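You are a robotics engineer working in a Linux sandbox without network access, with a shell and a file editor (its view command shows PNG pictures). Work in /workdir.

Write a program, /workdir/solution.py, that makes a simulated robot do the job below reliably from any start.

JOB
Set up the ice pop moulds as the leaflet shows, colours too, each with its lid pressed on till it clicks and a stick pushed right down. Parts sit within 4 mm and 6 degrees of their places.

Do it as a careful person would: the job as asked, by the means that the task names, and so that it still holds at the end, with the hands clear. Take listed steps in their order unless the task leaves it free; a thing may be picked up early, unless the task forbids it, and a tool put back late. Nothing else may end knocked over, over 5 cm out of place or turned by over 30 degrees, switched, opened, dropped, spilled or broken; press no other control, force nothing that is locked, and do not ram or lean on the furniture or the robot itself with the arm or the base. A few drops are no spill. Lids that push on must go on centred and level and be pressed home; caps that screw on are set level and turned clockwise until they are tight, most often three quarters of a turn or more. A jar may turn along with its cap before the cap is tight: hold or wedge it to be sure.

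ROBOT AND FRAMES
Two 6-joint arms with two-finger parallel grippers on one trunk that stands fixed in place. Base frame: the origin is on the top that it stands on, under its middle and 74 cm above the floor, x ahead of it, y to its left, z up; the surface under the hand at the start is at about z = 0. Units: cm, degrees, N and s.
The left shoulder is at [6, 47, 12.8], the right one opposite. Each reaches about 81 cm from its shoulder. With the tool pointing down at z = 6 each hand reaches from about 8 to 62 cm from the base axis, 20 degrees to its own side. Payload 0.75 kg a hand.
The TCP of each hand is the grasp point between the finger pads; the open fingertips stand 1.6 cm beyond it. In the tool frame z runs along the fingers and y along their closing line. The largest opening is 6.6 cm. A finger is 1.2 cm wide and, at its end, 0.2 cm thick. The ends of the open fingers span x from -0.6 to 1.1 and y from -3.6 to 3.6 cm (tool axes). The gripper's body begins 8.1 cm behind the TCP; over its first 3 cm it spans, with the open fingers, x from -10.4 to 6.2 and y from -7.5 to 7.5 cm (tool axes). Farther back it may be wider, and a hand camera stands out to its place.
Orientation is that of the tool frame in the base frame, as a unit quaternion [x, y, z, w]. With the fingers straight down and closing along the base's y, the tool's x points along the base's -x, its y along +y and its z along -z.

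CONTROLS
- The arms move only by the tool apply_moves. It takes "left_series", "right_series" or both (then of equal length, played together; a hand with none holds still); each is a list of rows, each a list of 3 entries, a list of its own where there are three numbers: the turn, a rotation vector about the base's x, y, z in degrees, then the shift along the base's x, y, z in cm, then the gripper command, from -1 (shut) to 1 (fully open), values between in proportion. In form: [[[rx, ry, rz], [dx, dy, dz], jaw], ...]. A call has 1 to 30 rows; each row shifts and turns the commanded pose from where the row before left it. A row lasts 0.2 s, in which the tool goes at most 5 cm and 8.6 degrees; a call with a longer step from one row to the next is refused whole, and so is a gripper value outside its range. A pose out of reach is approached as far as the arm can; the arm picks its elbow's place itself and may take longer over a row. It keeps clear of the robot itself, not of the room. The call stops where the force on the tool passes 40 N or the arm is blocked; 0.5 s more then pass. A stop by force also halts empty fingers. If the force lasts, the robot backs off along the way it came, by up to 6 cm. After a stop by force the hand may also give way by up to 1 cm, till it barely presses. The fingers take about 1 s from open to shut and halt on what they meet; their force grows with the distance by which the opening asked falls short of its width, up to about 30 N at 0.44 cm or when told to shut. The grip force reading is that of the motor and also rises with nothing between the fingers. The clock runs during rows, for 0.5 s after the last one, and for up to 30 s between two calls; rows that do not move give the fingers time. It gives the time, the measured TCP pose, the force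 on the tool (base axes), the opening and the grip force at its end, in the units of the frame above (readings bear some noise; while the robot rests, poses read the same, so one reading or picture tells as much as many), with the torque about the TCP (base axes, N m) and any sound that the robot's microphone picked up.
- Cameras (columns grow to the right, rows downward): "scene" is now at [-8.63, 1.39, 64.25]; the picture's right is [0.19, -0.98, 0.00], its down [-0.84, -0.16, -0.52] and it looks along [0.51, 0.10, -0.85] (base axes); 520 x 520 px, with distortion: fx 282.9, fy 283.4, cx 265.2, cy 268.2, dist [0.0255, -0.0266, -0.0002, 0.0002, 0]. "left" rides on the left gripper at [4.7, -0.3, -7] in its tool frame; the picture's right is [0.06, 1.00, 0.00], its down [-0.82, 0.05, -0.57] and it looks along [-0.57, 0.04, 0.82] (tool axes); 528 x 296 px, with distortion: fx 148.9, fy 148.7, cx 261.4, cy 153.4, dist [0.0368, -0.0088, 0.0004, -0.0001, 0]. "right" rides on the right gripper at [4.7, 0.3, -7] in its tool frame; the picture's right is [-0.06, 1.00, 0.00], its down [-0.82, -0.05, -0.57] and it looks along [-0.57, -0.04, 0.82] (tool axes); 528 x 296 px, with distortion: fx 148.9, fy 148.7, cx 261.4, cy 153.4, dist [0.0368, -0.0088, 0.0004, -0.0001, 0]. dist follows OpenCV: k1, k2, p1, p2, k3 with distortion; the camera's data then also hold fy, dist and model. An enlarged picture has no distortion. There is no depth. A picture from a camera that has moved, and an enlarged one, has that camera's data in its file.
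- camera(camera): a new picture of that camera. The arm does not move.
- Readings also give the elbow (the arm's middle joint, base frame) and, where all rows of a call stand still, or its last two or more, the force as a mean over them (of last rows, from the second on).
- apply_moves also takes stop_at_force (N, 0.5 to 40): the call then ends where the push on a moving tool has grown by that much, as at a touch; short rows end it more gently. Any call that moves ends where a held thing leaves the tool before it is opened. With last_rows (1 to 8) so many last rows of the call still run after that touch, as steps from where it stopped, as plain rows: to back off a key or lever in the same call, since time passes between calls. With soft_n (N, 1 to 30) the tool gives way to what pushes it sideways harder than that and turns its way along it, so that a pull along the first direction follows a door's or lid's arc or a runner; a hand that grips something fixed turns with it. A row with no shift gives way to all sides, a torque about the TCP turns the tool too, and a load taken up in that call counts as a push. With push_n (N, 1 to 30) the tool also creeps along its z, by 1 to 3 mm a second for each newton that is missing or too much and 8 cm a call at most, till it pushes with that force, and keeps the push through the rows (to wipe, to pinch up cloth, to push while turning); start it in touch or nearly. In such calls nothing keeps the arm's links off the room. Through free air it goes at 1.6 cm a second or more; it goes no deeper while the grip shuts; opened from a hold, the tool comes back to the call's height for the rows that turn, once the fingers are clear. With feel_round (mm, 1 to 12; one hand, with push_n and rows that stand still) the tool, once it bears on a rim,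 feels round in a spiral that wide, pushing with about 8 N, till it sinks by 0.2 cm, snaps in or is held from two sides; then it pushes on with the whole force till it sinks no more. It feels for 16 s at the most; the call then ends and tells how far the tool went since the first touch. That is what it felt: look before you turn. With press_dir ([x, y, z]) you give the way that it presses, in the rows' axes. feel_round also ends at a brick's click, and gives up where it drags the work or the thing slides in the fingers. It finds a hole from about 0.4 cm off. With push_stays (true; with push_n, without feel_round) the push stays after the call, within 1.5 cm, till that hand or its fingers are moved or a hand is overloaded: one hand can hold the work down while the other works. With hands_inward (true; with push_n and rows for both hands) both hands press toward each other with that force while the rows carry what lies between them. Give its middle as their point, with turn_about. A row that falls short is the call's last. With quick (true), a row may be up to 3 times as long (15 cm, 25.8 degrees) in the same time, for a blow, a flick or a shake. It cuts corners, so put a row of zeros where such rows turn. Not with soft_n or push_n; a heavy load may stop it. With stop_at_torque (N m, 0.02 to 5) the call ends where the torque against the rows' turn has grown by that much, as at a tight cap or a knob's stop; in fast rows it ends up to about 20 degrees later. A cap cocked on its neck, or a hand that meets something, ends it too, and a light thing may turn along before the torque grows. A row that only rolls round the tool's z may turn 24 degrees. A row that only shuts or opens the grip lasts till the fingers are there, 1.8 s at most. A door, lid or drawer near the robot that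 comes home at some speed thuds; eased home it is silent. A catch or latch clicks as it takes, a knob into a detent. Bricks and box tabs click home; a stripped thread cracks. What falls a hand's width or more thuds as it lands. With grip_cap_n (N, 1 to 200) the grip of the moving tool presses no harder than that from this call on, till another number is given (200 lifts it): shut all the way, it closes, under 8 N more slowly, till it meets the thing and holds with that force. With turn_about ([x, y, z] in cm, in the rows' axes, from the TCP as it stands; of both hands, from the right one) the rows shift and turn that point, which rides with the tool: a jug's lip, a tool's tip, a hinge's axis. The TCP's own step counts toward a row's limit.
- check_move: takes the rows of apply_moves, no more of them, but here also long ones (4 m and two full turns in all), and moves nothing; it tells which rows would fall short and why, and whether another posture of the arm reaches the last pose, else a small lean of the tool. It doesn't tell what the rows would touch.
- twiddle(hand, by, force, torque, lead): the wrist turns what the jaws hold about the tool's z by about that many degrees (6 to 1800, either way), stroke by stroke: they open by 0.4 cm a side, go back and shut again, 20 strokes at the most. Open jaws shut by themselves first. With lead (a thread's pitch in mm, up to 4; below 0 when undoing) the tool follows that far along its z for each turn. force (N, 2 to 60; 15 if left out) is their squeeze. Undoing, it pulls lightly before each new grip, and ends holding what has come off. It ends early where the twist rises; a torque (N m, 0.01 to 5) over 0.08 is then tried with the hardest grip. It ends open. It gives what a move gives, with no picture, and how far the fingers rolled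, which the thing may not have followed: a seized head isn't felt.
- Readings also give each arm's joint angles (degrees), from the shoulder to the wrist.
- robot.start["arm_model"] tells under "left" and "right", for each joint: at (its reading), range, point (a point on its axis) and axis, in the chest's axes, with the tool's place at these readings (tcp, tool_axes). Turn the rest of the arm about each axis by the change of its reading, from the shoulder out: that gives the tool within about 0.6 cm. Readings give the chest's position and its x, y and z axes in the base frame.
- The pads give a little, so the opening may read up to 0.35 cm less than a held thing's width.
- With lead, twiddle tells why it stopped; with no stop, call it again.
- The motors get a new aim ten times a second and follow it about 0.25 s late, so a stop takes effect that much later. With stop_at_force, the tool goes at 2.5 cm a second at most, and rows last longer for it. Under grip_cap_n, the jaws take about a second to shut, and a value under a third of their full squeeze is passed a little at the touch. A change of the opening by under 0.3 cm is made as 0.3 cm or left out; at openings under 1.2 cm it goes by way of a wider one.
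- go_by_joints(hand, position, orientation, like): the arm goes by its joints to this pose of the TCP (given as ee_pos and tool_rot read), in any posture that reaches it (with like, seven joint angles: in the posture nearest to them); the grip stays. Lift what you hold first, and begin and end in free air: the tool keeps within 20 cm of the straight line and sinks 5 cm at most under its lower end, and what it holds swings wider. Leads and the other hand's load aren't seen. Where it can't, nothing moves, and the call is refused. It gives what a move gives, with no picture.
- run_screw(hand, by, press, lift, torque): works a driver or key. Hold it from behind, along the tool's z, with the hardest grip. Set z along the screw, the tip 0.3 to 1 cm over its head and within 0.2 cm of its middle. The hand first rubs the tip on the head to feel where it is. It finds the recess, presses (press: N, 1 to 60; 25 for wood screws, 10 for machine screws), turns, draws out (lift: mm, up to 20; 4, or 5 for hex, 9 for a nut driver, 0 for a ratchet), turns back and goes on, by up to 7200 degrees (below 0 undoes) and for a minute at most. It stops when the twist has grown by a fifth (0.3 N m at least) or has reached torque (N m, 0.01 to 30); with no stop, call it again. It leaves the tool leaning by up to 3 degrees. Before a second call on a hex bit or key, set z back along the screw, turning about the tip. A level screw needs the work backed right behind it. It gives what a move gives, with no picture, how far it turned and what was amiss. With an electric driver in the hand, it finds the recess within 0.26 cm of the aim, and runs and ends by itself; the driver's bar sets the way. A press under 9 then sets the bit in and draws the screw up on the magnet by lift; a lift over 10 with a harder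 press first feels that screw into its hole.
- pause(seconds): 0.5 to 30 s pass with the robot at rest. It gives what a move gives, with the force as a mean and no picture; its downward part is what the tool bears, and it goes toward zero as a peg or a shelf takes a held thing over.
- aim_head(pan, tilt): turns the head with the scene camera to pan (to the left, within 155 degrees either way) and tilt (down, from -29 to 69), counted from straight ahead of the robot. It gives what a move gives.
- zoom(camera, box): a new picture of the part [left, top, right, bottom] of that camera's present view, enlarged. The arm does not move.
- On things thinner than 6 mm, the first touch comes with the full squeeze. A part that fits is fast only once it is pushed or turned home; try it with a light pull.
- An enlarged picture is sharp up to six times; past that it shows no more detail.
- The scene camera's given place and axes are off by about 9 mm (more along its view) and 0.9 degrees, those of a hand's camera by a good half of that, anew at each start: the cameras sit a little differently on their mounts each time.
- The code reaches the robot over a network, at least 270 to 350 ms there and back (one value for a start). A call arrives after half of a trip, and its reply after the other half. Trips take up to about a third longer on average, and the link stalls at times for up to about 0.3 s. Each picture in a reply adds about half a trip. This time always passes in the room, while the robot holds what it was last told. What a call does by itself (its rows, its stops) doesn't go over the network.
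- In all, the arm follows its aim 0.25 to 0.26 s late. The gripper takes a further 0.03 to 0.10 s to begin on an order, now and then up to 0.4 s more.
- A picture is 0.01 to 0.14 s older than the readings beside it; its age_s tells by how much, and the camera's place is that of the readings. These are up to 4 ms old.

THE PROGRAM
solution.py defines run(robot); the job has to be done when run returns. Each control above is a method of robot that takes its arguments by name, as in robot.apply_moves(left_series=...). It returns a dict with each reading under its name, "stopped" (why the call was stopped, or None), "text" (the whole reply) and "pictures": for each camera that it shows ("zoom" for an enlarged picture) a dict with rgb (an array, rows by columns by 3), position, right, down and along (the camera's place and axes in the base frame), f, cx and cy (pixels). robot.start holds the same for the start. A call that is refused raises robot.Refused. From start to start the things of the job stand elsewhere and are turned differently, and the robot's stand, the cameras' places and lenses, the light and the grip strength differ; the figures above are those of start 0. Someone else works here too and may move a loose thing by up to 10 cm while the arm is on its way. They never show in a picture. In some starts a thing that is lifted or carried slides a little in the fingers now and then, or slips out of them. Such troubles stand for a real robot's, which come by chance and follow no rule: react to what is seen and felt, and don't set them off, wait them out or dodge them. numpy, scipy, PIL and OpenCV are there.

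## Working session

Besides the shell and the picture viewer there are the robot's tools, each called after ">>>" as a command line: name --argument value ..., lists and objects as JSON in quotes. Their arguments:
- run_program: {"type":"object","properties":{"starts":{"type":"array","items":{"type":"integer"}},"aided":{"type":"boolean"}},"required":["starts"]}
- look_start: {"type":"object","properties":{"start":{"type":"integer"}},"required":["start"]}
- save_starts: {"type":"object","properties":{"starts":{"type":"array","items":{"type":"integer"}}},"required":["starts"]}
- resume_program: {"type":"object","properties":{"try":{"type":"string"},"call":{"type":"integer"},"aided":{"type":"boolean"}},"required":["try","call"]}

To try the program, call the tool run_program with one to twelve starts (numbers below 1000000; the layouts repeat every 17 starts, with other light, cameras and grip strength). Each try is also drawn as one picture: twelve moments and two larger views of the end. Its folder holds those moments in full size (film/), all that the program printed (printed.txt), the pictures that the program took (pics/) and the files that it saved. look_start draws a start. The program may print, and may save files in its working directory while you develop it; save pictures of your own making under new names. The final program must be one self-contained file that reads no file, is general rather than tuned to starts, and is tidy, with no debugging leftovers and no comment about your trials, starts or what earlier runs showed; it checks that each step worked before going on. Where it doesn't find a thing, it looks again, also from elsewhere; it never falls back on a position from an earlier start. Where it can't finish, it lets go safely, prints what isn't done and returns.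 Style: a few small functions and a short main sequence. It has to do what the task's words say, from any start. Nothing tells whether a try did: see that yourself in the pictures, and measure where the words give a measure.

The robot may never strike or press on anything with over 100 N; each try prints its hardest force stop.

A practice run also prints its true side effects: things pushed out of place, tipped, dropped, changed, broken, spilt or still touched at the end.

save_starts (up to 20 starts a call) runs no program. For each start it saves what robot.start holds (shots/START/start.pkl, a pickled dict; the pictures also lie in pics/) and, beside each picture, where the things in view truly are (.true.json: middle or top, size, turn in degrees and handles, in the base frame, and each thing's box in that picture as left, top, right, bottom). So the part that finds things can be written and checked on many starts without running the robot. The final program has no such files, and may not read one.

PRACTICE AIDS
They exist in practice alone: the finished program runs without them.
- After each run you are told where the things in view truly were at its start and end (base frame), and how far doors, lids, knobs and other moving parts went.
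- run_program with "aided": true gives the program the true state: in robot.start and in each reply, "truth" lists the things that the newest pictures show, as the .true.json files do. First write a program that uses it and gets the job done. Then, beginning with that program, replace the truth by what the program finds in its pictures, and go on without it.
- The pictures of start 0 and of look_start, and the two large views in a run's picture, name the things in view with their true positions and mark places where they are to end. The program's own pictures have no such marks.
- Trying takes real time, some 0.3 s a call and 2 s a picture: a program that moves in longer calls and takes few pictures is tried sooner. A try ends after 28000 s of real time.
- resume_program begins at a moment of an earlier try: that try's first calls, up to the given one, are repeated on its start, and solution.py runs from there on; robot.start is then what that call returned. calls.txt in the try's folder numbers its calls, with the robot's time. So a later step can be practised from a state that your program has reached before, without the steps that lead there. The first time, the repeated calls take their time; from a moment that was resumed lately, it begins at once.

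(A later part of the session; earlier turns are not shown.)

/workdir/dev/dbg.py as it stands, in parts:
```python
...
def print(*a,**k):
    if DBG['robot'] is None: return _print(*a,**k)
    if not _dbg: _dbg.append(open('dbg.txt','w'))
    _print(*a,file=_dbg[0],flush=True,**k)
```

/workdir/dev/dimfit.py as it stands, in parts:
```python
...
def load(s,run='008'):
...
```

>>> run_program --starts '[1,4,7]'

```text
start 1: the program ran to its end; ended at 164 s after 107 calls; force stops 0; side effects: none; picture: runs/010_start1/film.png
truly, at the start (base frame, cm): ice pop mould stand middle [28.8, 9.2, 3.1], turned 78.0 degrees; mould holder middle [49.9, 0.1, 1.2], turned -89.0 degrees; pink ice pop mould middle [23.1, 36.5, 3.6], turned -106.0 degrees; yellow ice pop mould middle [22.6, 26.2, 3.6], turned -103.0 degrees; green ice pop mould middle [30.2, 36.5, 3.6], turned 157.0 degrees; green ice pop mould middle [43.3, 40.7, 3.6], turned -17.0 degrees; pink ice pop mould middle [22.2, 50.0, 3.6], turned 172.0 degrees; yellow ice pop mould middle [40.6, 30.0, 3.6], turned -1.0 degrees; ice pop stick middle [49.6, -17.5, 6.3], turned -84.0 degrees; ice pop stick middle [50.2, -20.9, 6.3], turned -84.0 degrees; ice pop stick middle [50.6, -24.3, 6.3], turned -84.0 degrees; ice pop stick middle [50.7, -27.7, 6.3], turned -84.0 degrees; ice pop stick middle [51.3, -31.0, 6.3], turned -84.0 degrees; ice pop stick middle [51.6, -34.4, 6.3], turned -84.0 degrees; mould lid middle [26.4, -9.2, 1.1], turned -85.0 degrees; mould lid middle [18.0, -18.4, 1.1], turned -118.0 degrees
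truly, at the end (base frame, cm): ice pop mould stand middle [28.8, 9.2, 3.1], turned 78.0 degrees; mould holder middle [49.9, 0.1, 1.2], turned -89.0 degrees; pink ice pop mould middle [23.1, 36.5, 3.6], turned -106.0 degrees; yellow ice pop mould middle [22.6, 26.2, 3.6], turned -103.0 degrees; green ice pop mould middle [30.2, 36.5, 3.6], turned 157.0 degrees; green ice pop mould middle [43.3, 40.7, 3.6], turned -17.0 degrees; pink ice pop mould middle [22.2, 50.0, 3.6], turned 172.0 degrees; yellow ice pop mould middle [40.6, 30.0, 3.6], turned -1.0 degrees; ice pop stick middle [49.6, -17.5, 6.3], turned -84.0 degrees; ice pop stick middle [50.2, -20.9, 6.3], turned -84.0 degrees; ice pop stick middle [50.6, -24.3, 6.3], turned -84.0 degrees; ice pop stick middle [50.7, -27.7, 6.3], turned -84.0 degrees; ice pop stick middle [51.3, -31.0, 6.3], turned -84.0 degrees; ice pop stick middle [51.6, -34.4, 6.3], turned -84.0 degrees; mould lid middle [26.4, -9.2, 1.1], turned -85.0 degrees; mould lid middle [18.0, -18.4, 1.1], turned -118.0 degrees

start 4: the program ran to its end; ended at 166 s after 108 calls; force stops 0; side effects: none; picture: runs/010_start4/film.png
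truly, at the start (base frame, cm): ice pop mould stand middle [22.7, 5.3, 3.1], turned 174.0 degrees; mould holder middle [50.1, 6.3, 1.2], turned 63.0 degrees; pink ice pop mould middle [20.6, 47.5, 3.6], turned 133.0 degrees; yellow ice pop mould middle [24.0, 17.9, 3.6], turned 26.0 degrees; green ice pop mould middle [13.0, 25.9, 3.6], turned 128.0 degrees; green ice pop mould middle [27.7, 40.6, 3.6], turned 77.0 degrees; pink ice pop mould middle [27.1, 49.8, 3.6], turned -178.0 degrees; yellow ice pop mould middle [37.4, 26.6, 3.6], turned 53.0 degrees; ice pop stick middle [52.3, -18.3, 6.3], turned -103.0 degrees; ice pop stick middle [51.8, -21.6, 6.3], turned -103.0 degrees; ice pop stick middle [51.1, -25.0, 6.3], turned -103.0 degrees; ice pop stick middle [50.1, -28.2, 6.3], turned -103.0 degrees; ice pop stick middle [49.6, -31.6, 6.3], turned -103.0 degrees; ice pop stick middle [48.9, -34.9, 6.3], turned -103.0 degrees; mould lid middle [17.9, -13.8, 1.1], turned -35.0 degrees; mould lid middle [21.2, -24.2, 1.1], turned -87.0 degrees
truly, at the end (base frame, cm): ice pop mould stand middle [22.7, 5.3, 3.1], turned 174.0 degrees; mould holder middle [50.1, 6.3, 1.2], turned 63.0 degrees; pink ice pop mould middle [20.6, 47.5, 3.6], turned 133.0 degrees; yellow ice pop mould middle [24.0, 17.9, 3.6], turned 26.0 degrees; green ice pop mould middle [13.0, 25.9, 3.6], turned 128.0 degrees; green ice pop mould middle [27.7, 40.6, 3.6], turned 77.0 degrees; pink ice pop mould middle [27.1, 49.8, 3.6], turned -178.0 degrees; yellow ice pop mould middle [37.4, 26.6, 3.6], turned 53.0 degrees; ice pop stick middle [52.3, -18.3, 6.3], turned -103.0 degrees; ice pop stick middle [51.8, -21.6, 6.3], turned -103.0 degrees; ice pop stick middle [51.1, -25.0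, 6.3], turned -103.0 degrees; ice pop stick middle [50.1, -28.2, 6.3], turned -103.0 degrees; ice pop stick middle [49.6, -31.6, 6.3], turned -103.0 degrees; ice pop stick middle [48.9, -34.9, 6.3], turned -103.0 degrees; mould lid middle [17.9, -13.8, 1.1], turned -35.0 degrees; mould lid middle [21.2, -24.2, 1.1], turned -87.0 degrees

start 7: the program ran to its end; ended at 169 s after 109 calls; force stops 0; side effects: none; picture: runs/010_start7/film.png
truly, at the start (base frame, cm): ice pop mould stand middle [22.9, -4.8, 3.1], turned -62.0 degrees; mould holder middle [53.6, -7.6, 1.2], turned 14.0 degrees; pink ice pop mould middle [26.6, 29.8, 3.6], turned 10.0 degrees; yellow ice pop mould middle [34.4, 14.2, 3.6], turned 86.0 degrees; green ice pop mould middle [24.0, 17.4, 3.6], turned -62.0 degrees; green ice pop mould middle [37.2, 24.8, 3.6], turned 169.0 degrees; pink ice pop mould middle [42.3, 31.5, 3.6], turned 123.0 degrees; yellow ice pop mould middle [42.6, 10.3, 3.6], turned -61.0 degrees; ice pop stick middle [58.2, -21.9, 6.3], turned -114.0 degrees; ice pop stick middle [57.0, -25.1, 6.3], turned -114.0 degrees; ice pop stick middle [55.7, -28.2, 6.3], turned -114.0 degrees; ice pop stick middle [54.1, -31.3, 6.3], turned -114.0 degrees; ice pop stick middle [52.9, -34.5, 6.3], turned -114.0 degrees; ice pop stick middle [51.6, -37.6, 6.3], turned -114.0 degrees; mould lid middle [27.4, -26.1, 1.1], turned -109.0 degrees; mould lid middle [19.7, -32.8, 1.1], turned -96.0 degrees
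truly, at the end (base frame, cm): ice pop mould stand middle [22.9, -4.8, 3.1], turned -62.0 degrees; mould holder middle [53.6, -7.6, 1.2], turned 14.0 degrees; pink ice pop mould middle [26.6, 29.8, 3.6], turned 10.0 degrees; yellow ice pop mould middle [34.4, 14.2, 3.6], turned 86.0 degrees; green ice pop mould middle [24.0, 17.4, 3.6], turned -62.0 degrees; green ice pop mould middle [37.2, 24.8, 3.6], turned 169.0 degrees; pink ice pop mould middle [42.3, 31.5, 3.6], turned 123.0 degrees; yellow ice pop mould middle [42.6, 10.3, 3.6], turned -61.0 degrees; ice pop stick middle [58.2, -21.9, 6.3], turned -114.0 degrees; ice pop stick middle [57.0, -25.1, 6.3], turned -114.0 degrees; ice pop stick middle [55.7, -28.2, 6.3], turned -114.0 degrees; ice pop stick middle [54.1, -31.3, 6.3], turned -114.0 degrees; ice pop stick middle [52.9, -34.5, 6.3], turned -114.0 degrees; ice pop stick middle [51.6, -37.6, 6.3], turned -114.0 degrees; mould lid middle [27.4, -26.1, 1.1], turned -109.0 degrees; mould lid middle [19.7, -32.8, 1.1], turned -96.0 degrees
```

```bash
cd /workdir/dev; cat > s12.py <<'E'
import pickle,numpy as np
from scipy.optimize import least_squares
np.set_printoptions(precision=2,suppress=True,linewidth=200)
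def sim(x,d,c,q0,k):
    q=[q0]
    for a in x[1:]:
        p=np.clip(q[-1],a+c-d,a+c+d); q.append(p+k*(a+c-p))
    return np.array(q)
import matplotlib; matplotlib.use('Agg'); import matplotlib.pyplot as plt
fig,ax=plt.subplots(4,6,figsize=(19,11)); r=0
for s in (1,4,7):
    for i,rec in enumerate(pickle.load(open(f'/workdir/runs/010_start{s}/steps.pkl','rb'))):
        X=np.array([a for a,b in rec]); Q=np.array([b for a,b in rec]); Q=Q-Q[0]; out=[]
        for j in range(6):
            o=least_squares(lambda p:sim(X[:,j],p[0],p[1],0,0)-Q[:,j],[.3,0]); out.append((o.x[0],o.fun.std()))
            if s==1:
                ax[i,j].plot(X[:,j],Q[:,j],'-',c='0.7'); ax[i,j].plot(X[1::2,j],Q[1::2,j],'ro');ax[i,j].plot(X[2::2,j],Q[2::2,j],'bo'); ax[i,j].grid()
        print(s,i,'d',np.array(out)[:,0],'rms',np.array(out)[:,1],'creep',Q[-1]-Q[-2])
plt.tight_layout(); plt.savefig('a.png',dpi=80)
E
python3 s12.py
```

```text
Traceback (most recent call last):
  File "/workdir/dev/s12.py", line 9, in <module>
    import matplotlib; matplotlib.use('Agg'); import matplotlib.pyplot as plt
    ^^^^^^^^^^^^^^^^^
ModuleNotFoundError: No module named 'matplotlib'
```

View /workdir/dev/a.png

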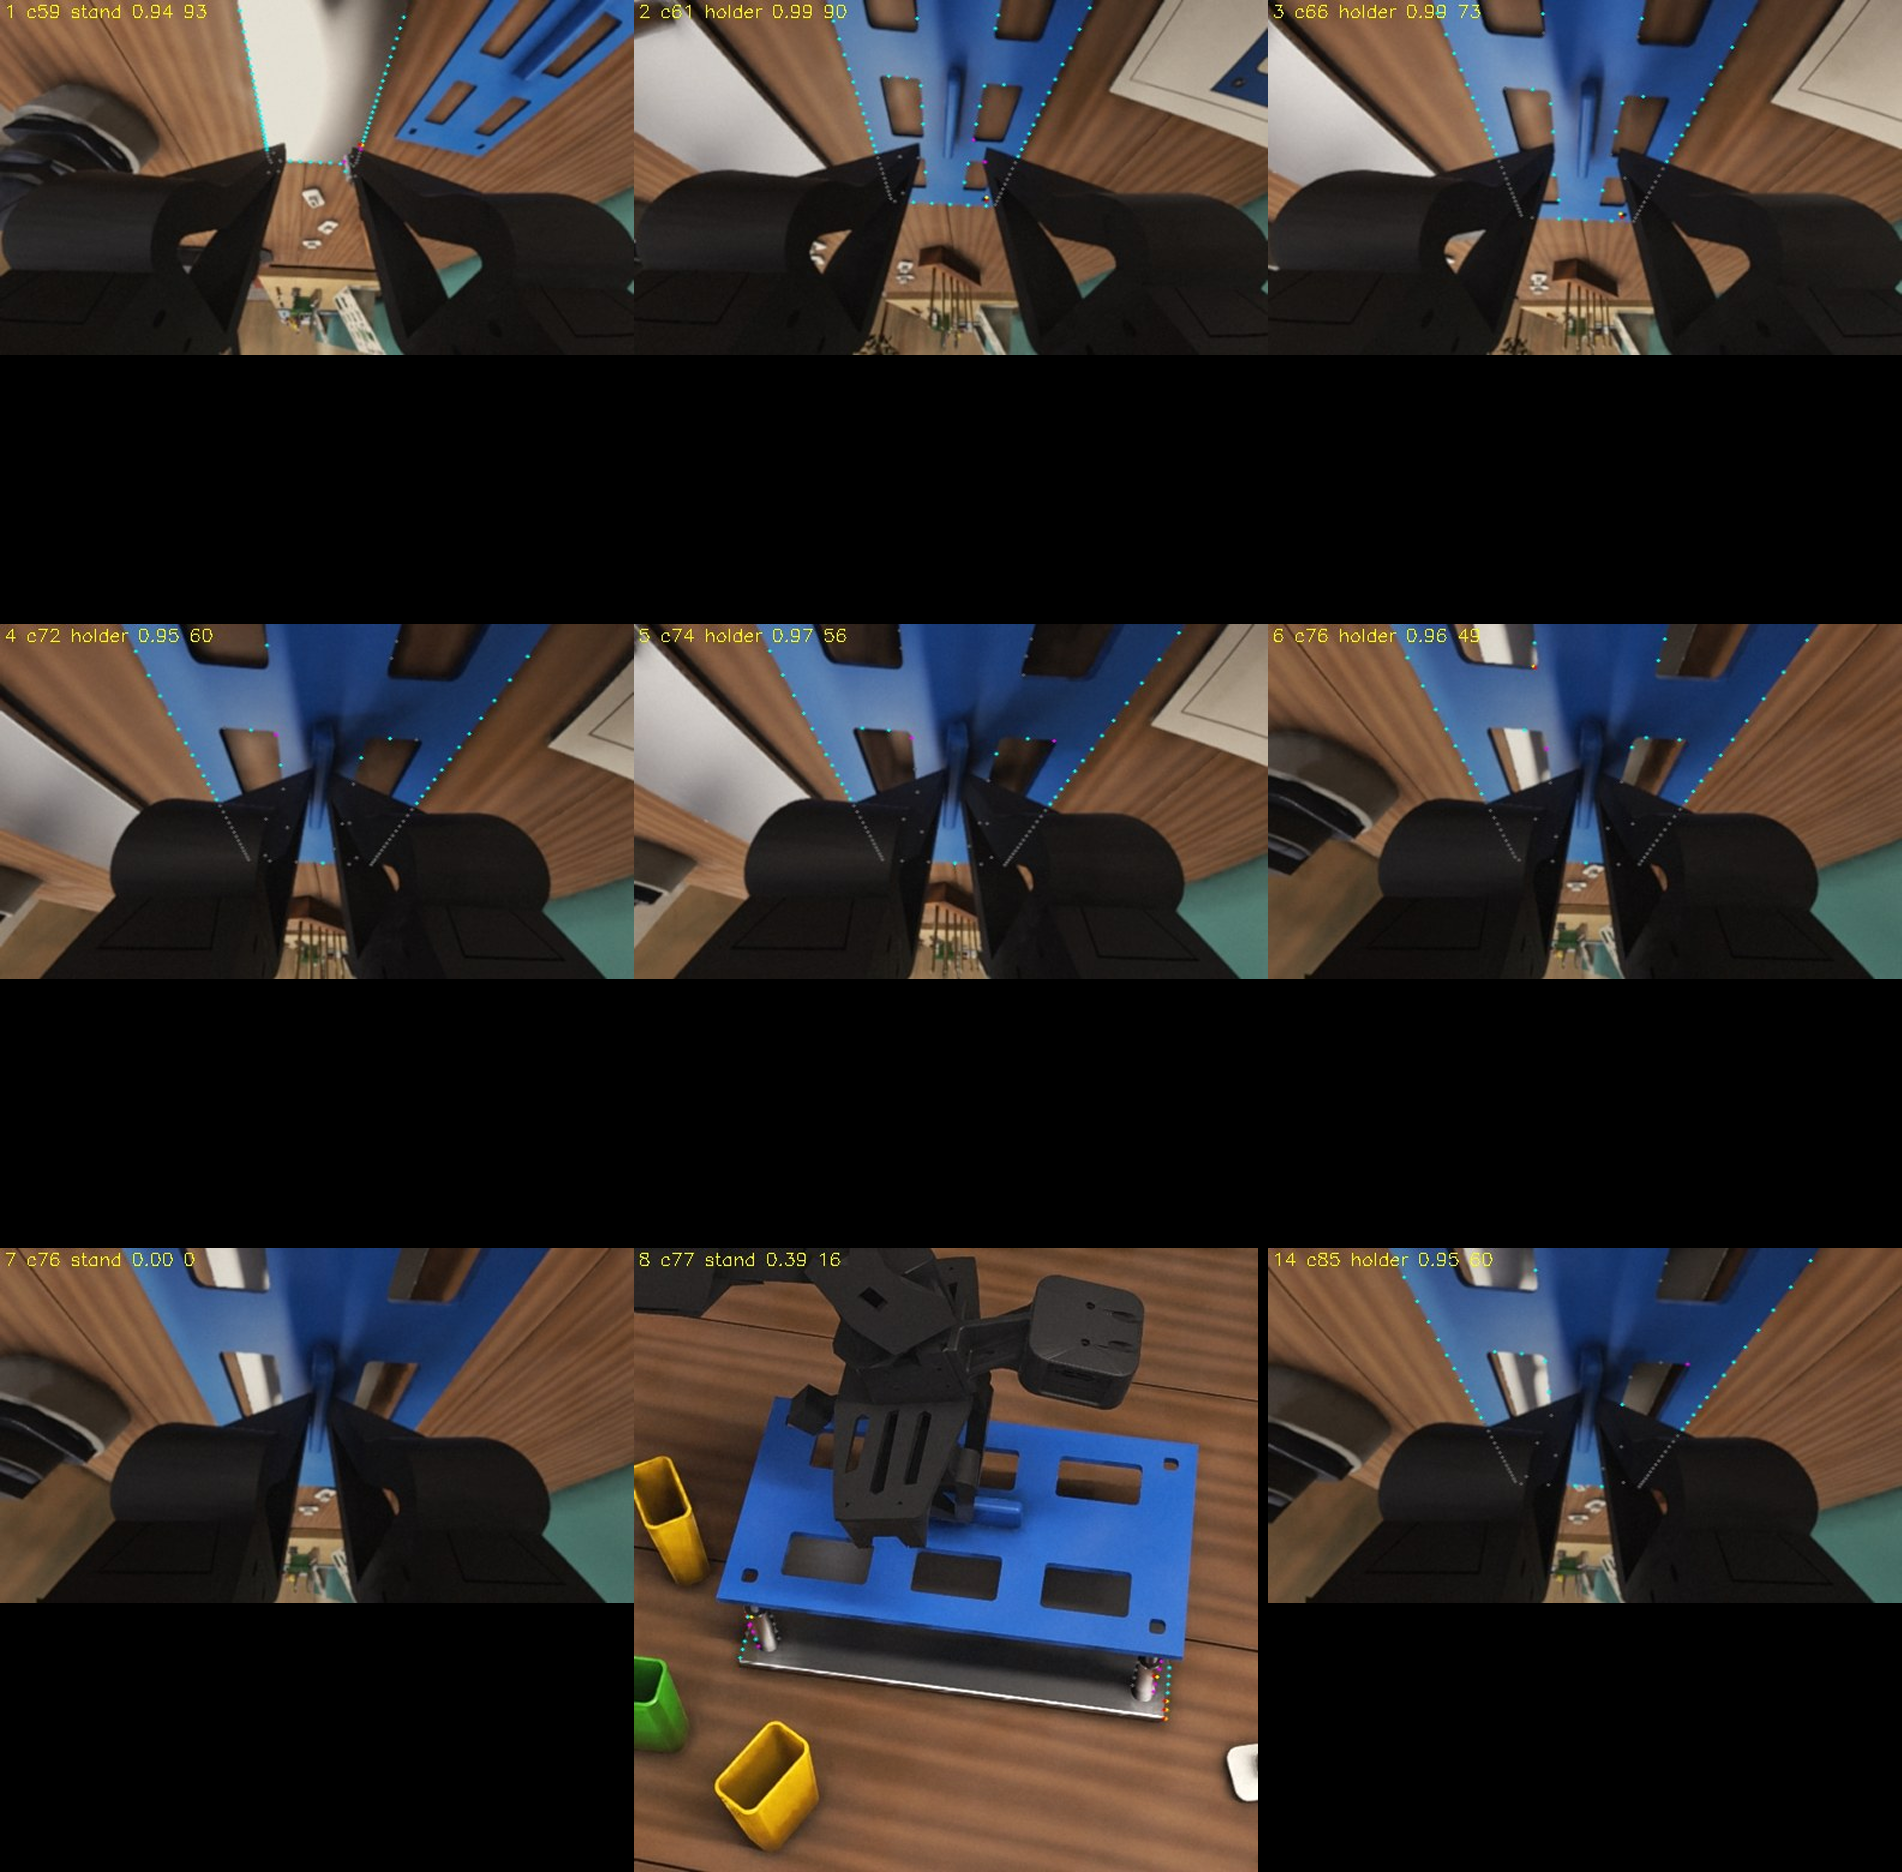

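```bash
cd /workdir/dev; cat > s12.py <<'E'
import pickle,numpy as np
from scipy.optimize import least_squares
np.set_printoptions(precision=2,suppress=True,linewidth=200)
def sim(x,d,c,q0,k):
    q=[q0]
    for a in x[1:]:
        p=np.clip(q[-1],a+c-d,a+c+d); q.append(p+k*(a+c-p))
    return np.array(q)
for s in (1,4,7):
    for i,rec in enumerate(pickle.load(open(f'/workdir/runs/010_start{s}/steps.pkl','rb'))):
        X=np.array([a for a,b in rec]); Q=np.array([b for a,b in rec]); Q=Q-Q[0]; out=[]
        for j in range(6):
            o=least_squares(lambda p:sim(X[:,j],p[0],p[1],0,0)-Q[:,j],[.3,0]); out.append((o.x[0],o.fun.std()))
        print(s,i,'d',np.array(out)[:,0],'rms',np.array(out)[:,1],'creep',Q[-1]-Q[-2])
        if s==1 and i==3:
            for j in (0,1,2): print(' dx',np.diff(X[:,j])); print(' dq',np.diff(Q[:,j])); print(' e ',(X-Q)[1:,j])
E
python3 s12.py
```

```text
1 0 d [0.26 0.43 0.29 0.07 0.12 0.24] rms [0.1  0.07 0.15 0.13 0.16 0.13] creep [ 0.02 -0.02 -0.08 -0.    0.09  0.02]
1 1 d [0.29 0.44 0.18 0.08 0.13 0.2 ] rms [0.06 0.14 0.19 0.12 0.21 0.13] creep [-0.    0.05 -0.07 -0.    0.15  0.1 ]
1 2 d [0.34 0.35 0.29 0.06 0.05 0.22] rms [0.1  0.15 0.15 0.12 0.15 0.13] creep [ 0.04  0.07 -0.07  0.07  0.22 -0.45]
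1 3 d [0.24 0.61 0.37 0.14 0.25 0.25] rms [0.06 0.13 0.21 0.15 0.18 0.19] creep [ 0.03  0.12 -0.23 -0.1   0.26  0.  ]
 dx [ 1.22 -0.77  0.61  0.44  0.    0.   -0.14  0.14 -0.17  0.17  0.    0.   -0.84 -0.92  0.57 -1.12 -0.69  0.19  0.01  0.33 -0.53  0.    0.    0.28  0.  ]
 dq [ 1.27 -0.41  0.11  0.3   0.11  0.08 -0.04  0.01 -0.02  0.04  0.02  0.06 -0.32 -1.07  0.06 -0.58 -0.72  0.    0.01  0.    0.02  0.02 -0.05 -0.02  0.03]
 e  [-0.05 -0.4   0.09  0.23  0.13  0.05 -0.05  0.08 -0.07  0.06  0.04 -0.01 -0.53 -0.38  0.13 -0.4  -0.37 -0.19 -0.19  0.13 -0.41 -0.43 -0.37 -0.07 -0.1 ]
 dx [ 0.12 -0.79  0.25 -0.2   1.29  0.5   0.1   0.23  0.    0.    0.    0.    0.   -0.43  0.18  0.25 -1.39 -0.87  0.69 -0.76 -0.66  0.17  0.05  1.32  0.  ]
 dq [ 0.3   0.11 -0.16  0.06  0.29  0.43  0.2   0.14  0.11  0.15 -0.01  0.07  0.11 -0.05  0.03 -0.01 -0.33 -0.83 -0.03 -0.05 -0.53 -0.3  -0.02  0.46  0.12]
 e  [-0.17 -1.07 -0.67 -0.93  0.07  0.14  0.04  0.13  0.02 -0.13 -0.13 -0.2  -0.3  -0.69 -0.54 -0.27 -1.34 -1.38 -0.66 -1.38 -1.51 -1.04 -0.96 -0.1  -0.23]
 dx [-0.14 -0.39 -0.3   0.03  0.04 -0.29  0.3   0.11  0.7  -0.09  0.12 -0.96 -0.62  1.17  0.52  1.3  -0.91  0.4  -0.68  0.09  0.67 -0.51 -0.12  0.48  0.  ]
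 dq [-0.57 -0.68  0.03 -0.38 -0.14  0.06 -0.05  0.1   0.33  0.04  0.07 -0.19 -1.04  0.58  0.7   1.54  0.01 -0.03 -0.13 -0.25 -0.24  0.23  0.02 -0.05 -0.23]
 e  [0.43 0.72 0.4  0.8  0.98 0.63 0.99 1.   1.37 1.24 1.29 0.52 0.94 1.53 1.35 1.11 0.19 0.61 0.07 0.4  1.32 0.58 0.44 0.97 1.2 ]
4 0 d [0.26 0.49 0.29 0.1  0.13 0.28] rms [0.11 0.11 0.14 0.1  0.16 0.14] creep [ 0.09 -0.03 -0.05 -0.15  0.    0.1 ]
4 1 d [ 0.21  0.41  0.15  0.24 -0.    0.23] rms [0.11 0.12 0.24 0.22 0.26 0.25] creep [ 0.    0.    0.02  0.   -0.02 -0.01]
4 2 d [0.34 0.34 0.37 0.17 0.16 0.23] rms [0.12 0.08 0.2  0.11 0.16 0.14] creep [ 0.03  0.04 -0.04 -0.07  0.15 -0.04]
4 3 d [0.25 0.73 0.38 0.15 0.04 0.14] rms [0.05 0.15 0.17 0.21 0.18 0.2 ] creep [ 0.    0.    0.03  0.   -0.04 -0.01]
7 0 d [0.24 0.47 0.33 0.15 0.11 0.18] rms [0.14 0.08 0.14 0.12 0.13 0.19] creep [-0.04 -0.08  0.05  0.07 -0.11 -0.04]
7 1 d [0.31 0.9  0.41 0.07 0.13 0.18] rms [0.05 0.26 0.18 0.19 0.23 0.2 ] creep [ 0.01  0.02 -0.05 -0.01  0.03  0.01]
7 2 d [0.37 0.31 0.36 0.19 0.08 0.28] rms [0.07 0.15 0.15 0.1  0.11 0.16] creep [ 0.02 -0.03  0.07  0.   -0.04  0.02]
7 3 d [0.28 0.68 0.31 0.14 0.14 0.29] rms [0.06 0.24 0.24 0.17 0.18 0.16] creep [-0.03  0.02  0.02  0.06 -0.02 -0.22]
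```

```bash
cd /workdir; ls; wc -l src/* dev/*.py; cat dev/build.sh; cat src/a_geom.py src/b_shapes.py
```

```text
__pycache__
dev
pics
runs
shots
solution.py
src
start0
    74 src/a_geom.py
    98 src/b_shapes.py
   182 src/c_vision.py
    96 src/d_cell.py
   132 src/e_arm.py
   153 src/f_travel.py
    48 dev/b0.py
    51 dev/base0.py
    47 dev/cal1.py
    30 dev/cal2.py
    49 dev/cal3.py
    33 dev/cal4.py
    60 dev/dbg.py
    40 dev/dimfit.py
    29 dev/e2.py
    27 dev/e3.py
    52 dev/e4.py
    14 dev/e5.py
     9 dev/fm.py
    12 dev/mont.py
    15 dev/reach.py
    12 dev/s1.py
    16 dev/s10.py
    14 dev/s11.py
    16 dev/s12.py
    11 dev/s2.py
    16 dev/s3.py
    13 dev/s4.py
    13 dev/s5.py
    29 dev/s6.py
    40 dev/s7.py
    12 dev/s8.py
    20 dev/s9.py
    15 dev/show.py
   809 dev/sol.py
    13 dev/tr.py
    60 dev/vis.py
  2360 total
#!/bin/bash
# build.sh extra...: all of src plus development files
cd /workdir; cat src/*.py > dev/sol.py; for f in "$@"; do cat dev/$f >> dev/sol.py; done; cp dev/sol.py solution.py; python3 -m py_compile solution.py && wc -l solution.py
"""Sets up the ice pop moulds: holder on the stand, moulds as the leaflet shows, lids, sticks.

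Lengths are in cm and angles in degrees.  Poses are 4x4 matrices in the table's frame.
Things are found by fitting the outlines of their shapes to the pictures.
"""
import collections
import itertools

import cv2
import numpy as np
from numpy.linalg import inv, norm
from scipy.ndimage import gaussian_filter1d
from scipy.optimize import least_squares
from scipy.spatial.transform import Rotation

cv2.setNumThreads(1)


# ---------------------------------------------------------------- geometry

def pose(rotation=np.eye(3), position=(0, 0, 0)):
    T = np.eye(4)
    T[:3, :3], T[:3, 3] = rotation, position
    return T


def shift(x=0, y=0, z=0):
    return pose(position=(x, y, z))


def turn(axis, angle):
    i, j = {"x": (1, 2), "y": (2, 0), "z": (0, 1)}[axis]
    T = np.eye(4)
    T[i, i] = T[j, j] = np.cos(np.radians(angle))
    T[j, i] = np.sin(np.radians(angle))
    T[i, j] = -T[j, i]
    return T


def twist(x):
    """The pose of a shift x[:3] and a rotation vector x[3:]."""
    return pose(Rotation.from_rotvec(x[3:], degrees=True).as_matrix(), x[:3])


def untwist(T):
    return np.r_[T[:3, 3], Rotation.from_matrix(T[:3, :3]).as_rotvec(degrees=True)]


def gap(A, B):
    """Distance and angle between two poses."""
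    x = untwist(inv(A) @ B)
    return norm(x[:3]), norm(x[3:])


def put(T, points):
    return np.asarray(points, float) @ T[:3, :3].T + T[:3, 3]


def unit(v):
    return v / np.maximum(norm(v, axis=-1, keepdims=True), 1e-9)


def ramp(x, zero, one):
    return np.clip((x - zero) / (one - zero), 0, 1)


def heading(T):
    return np.degrees(np.arctan2(T[1, 0], T[0, 0]))


def upright(T, z=0):
    return shift(T[0, 3], T[1, 3], z) @ turn("z", heading(T))


# ---------------------------------------------------------------- shapes

def ring(length, width, radius, z, centre=(0, 0)):
    """The corners of a level rectangle with rounded corners."""
    steps = np.linspace(0, 90, 4) if radius else np.zeros(1)
    t = np.radians(np.add.outer([0, 90, 180, 270], steps).ravel())
    sx, sy = np.repeat([[1, -1, -1, 1], [1, 1, -1, -1]], len(steps), axis=1)
    return np.c_[centre[0] + sx * (length / 2 - radius) + radius * np.cos(t),
                 centre[1] + sy * (width / 2 - radius) + radius * np.sin(t), np.full(len(t), z)]


def prism(length, width, radius, low, high, centre=(0, 0)):
    return np.array([ring(length, width, radius, z, centre) for z in (low, high)])


def edges_of(solid):
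    """The lower, upper and side edges of a solid, each as start, end and the normals of its faces."""
    low, high = solid
    up = np.tile(unit(np.cross(low[1] - low[0], low[2] - low[1])), (len(low), 1))
    side = unit(np.cross(np.roll(low, -1, 0) - low, high - low))
    return [np.stack([low, np.roll(low, -1, 0), side, -up], 1),
            np.stack([high, np.roll(high, -1, 0), side, up], 1),
            np.stack([low, high, side, np.roll(side, 1, 0)], 1)]


class Shape:
    """Convex solids with the origin under their middle, x along their length and z up."""

    def __init__(self, solids, edges=None, frame=np.eye(4)):
        self.frame, self.boxes = frame, np.array([[s.min((0, 1)), s.max((0, 1))] for s in solids])
        self.solids = [put(frame, s.reshape(-1, 3)) for s in solids]
        self.edges = np.concatenate(edges or [e for s in solids for e in edges_of(put(frame, s))])
        self.corners = np.concatenate(self.solids)
        self.middle = (self.corners.min(0) + self.corners.max(0)) / 2


def holder_shape():
    plate = prism(24, 13, 0, 0, 0.4)
    holes = [prism(4.54, 2.64, 0.3, 0, 0.4, c) for c in SLOTS] + [prism(0.82, 0.82, 0.27, 0, 0.4, c) for c in POSTS]
    rims = [edges_of(h)[1] * np.array([1, 1, -1, 1])[:, None] for h in holes]
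    return Shape([plate, prism(5.6, 0.8, 0, 0.4, 2.4)], [edges_of(plate)[1]] + rims)


def stand_shape():
    plate = prism(24, 13, 0, 0, FLOOR)
    posts = [prism(1.2, 1.2, 0.59, FLOOR, SHOULDER, c) for c in POSTS]
    pins = [prism(0.6, 0.6, 0.29, SHOULDER, 6.1, c) for c in POSTS]
    return Shape([plate] + posts + pins, [edges_of(plate)[1]] + [edges_of(p)[2] for p in posts])


def lid_shape():
    flange = prism(4.86, 2.98, 0.67, PLUG, PLUG + 0.18)
    return Shape([flange, prism(1.95, 1.2, 0.15, PLUG + 0.18, 2.1)], edges_of(flange))


def stick_solid(low, x=0):
    t = np.radians(np.linspace(0, 90, 4))
    end = np.c_[0.15 + 0.35 * np.cos(t), STICK - 0.35 + 0.35 * np.sin(t)]
    foot = [[-0.5, low], [0.5, low]] if low else np.r_[end * [-1, -1], end[::-1] * [1, -1]] + [0, STICK]
    face = np.r_[end, end[::-1] * [-1, 1], foot]
    return np.array([np.c_[face[:, 0] + x, np.full(len(face), y), face[:, 1]] for y in (0.1, -0.1)])


SLOTS = [(x, y) for y in (3.4, -3.4) for x in (-6.8, 0, 6.8)]
POSTS = [(x, y) for y in (5, -5) for x in (-10.6, 10.6)]
RACK_SLOTS = [3.4 * (i - 2.5) for i in range(6)]
FLOOR, SHOULDER, MOULD, STICK, PLUG, RACK_FLOOR = 0.4, 5.0, 7.2, 11.4, 0.7, 0.6
SHEET = turn("x", 60) @ shift(y=15)
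SHAPES = {
    "stand": stand_shape(),
    "holder": holder_shape(),
    "mould": Shape([np.array([ring(4.04, 2.13, 0.6, 0.3), ring(4.5, 2.6, 0.58, MOULD)])]),
    "lid": lid_shape(),
    "stick": Shape([stick_solid(0)]),
    "row": Shape([stick_solid(2.4, x) + [0, 0, RACK_FLOOR] for x in RACK_SLOTS]),
    "rack": Shape([prism(21, 5, 0, 0, 3)]),
    "leaflet": Shape([prism(42, 30, 0, -0.05, 0.05)], frame=SHEET),
    "pole": Shape([prism(4.5, 4.5, 0, 0, 70), prism(9, 9, 0, -1, 3)], frame=turn("y", -10)),
    "foot": Shape([prism(19, 19, 0, 0, 2.5), prism(13, 13, 0, 0, 15)]),
}


class Part:
    def __init__(self, kind, colour, T):
        self.kind, self.colour, self.T, self.shape = kind, colour, T, SHAPES[kind]
        self.placed = False

    def at(self, T):
        return Part(self.kind, self.colour, T)

    @property
    def middle(self):
        return put(self.T, self.shape.middle)

    def __str__(self):
        return f"{self.colour} {self.kind}"
```

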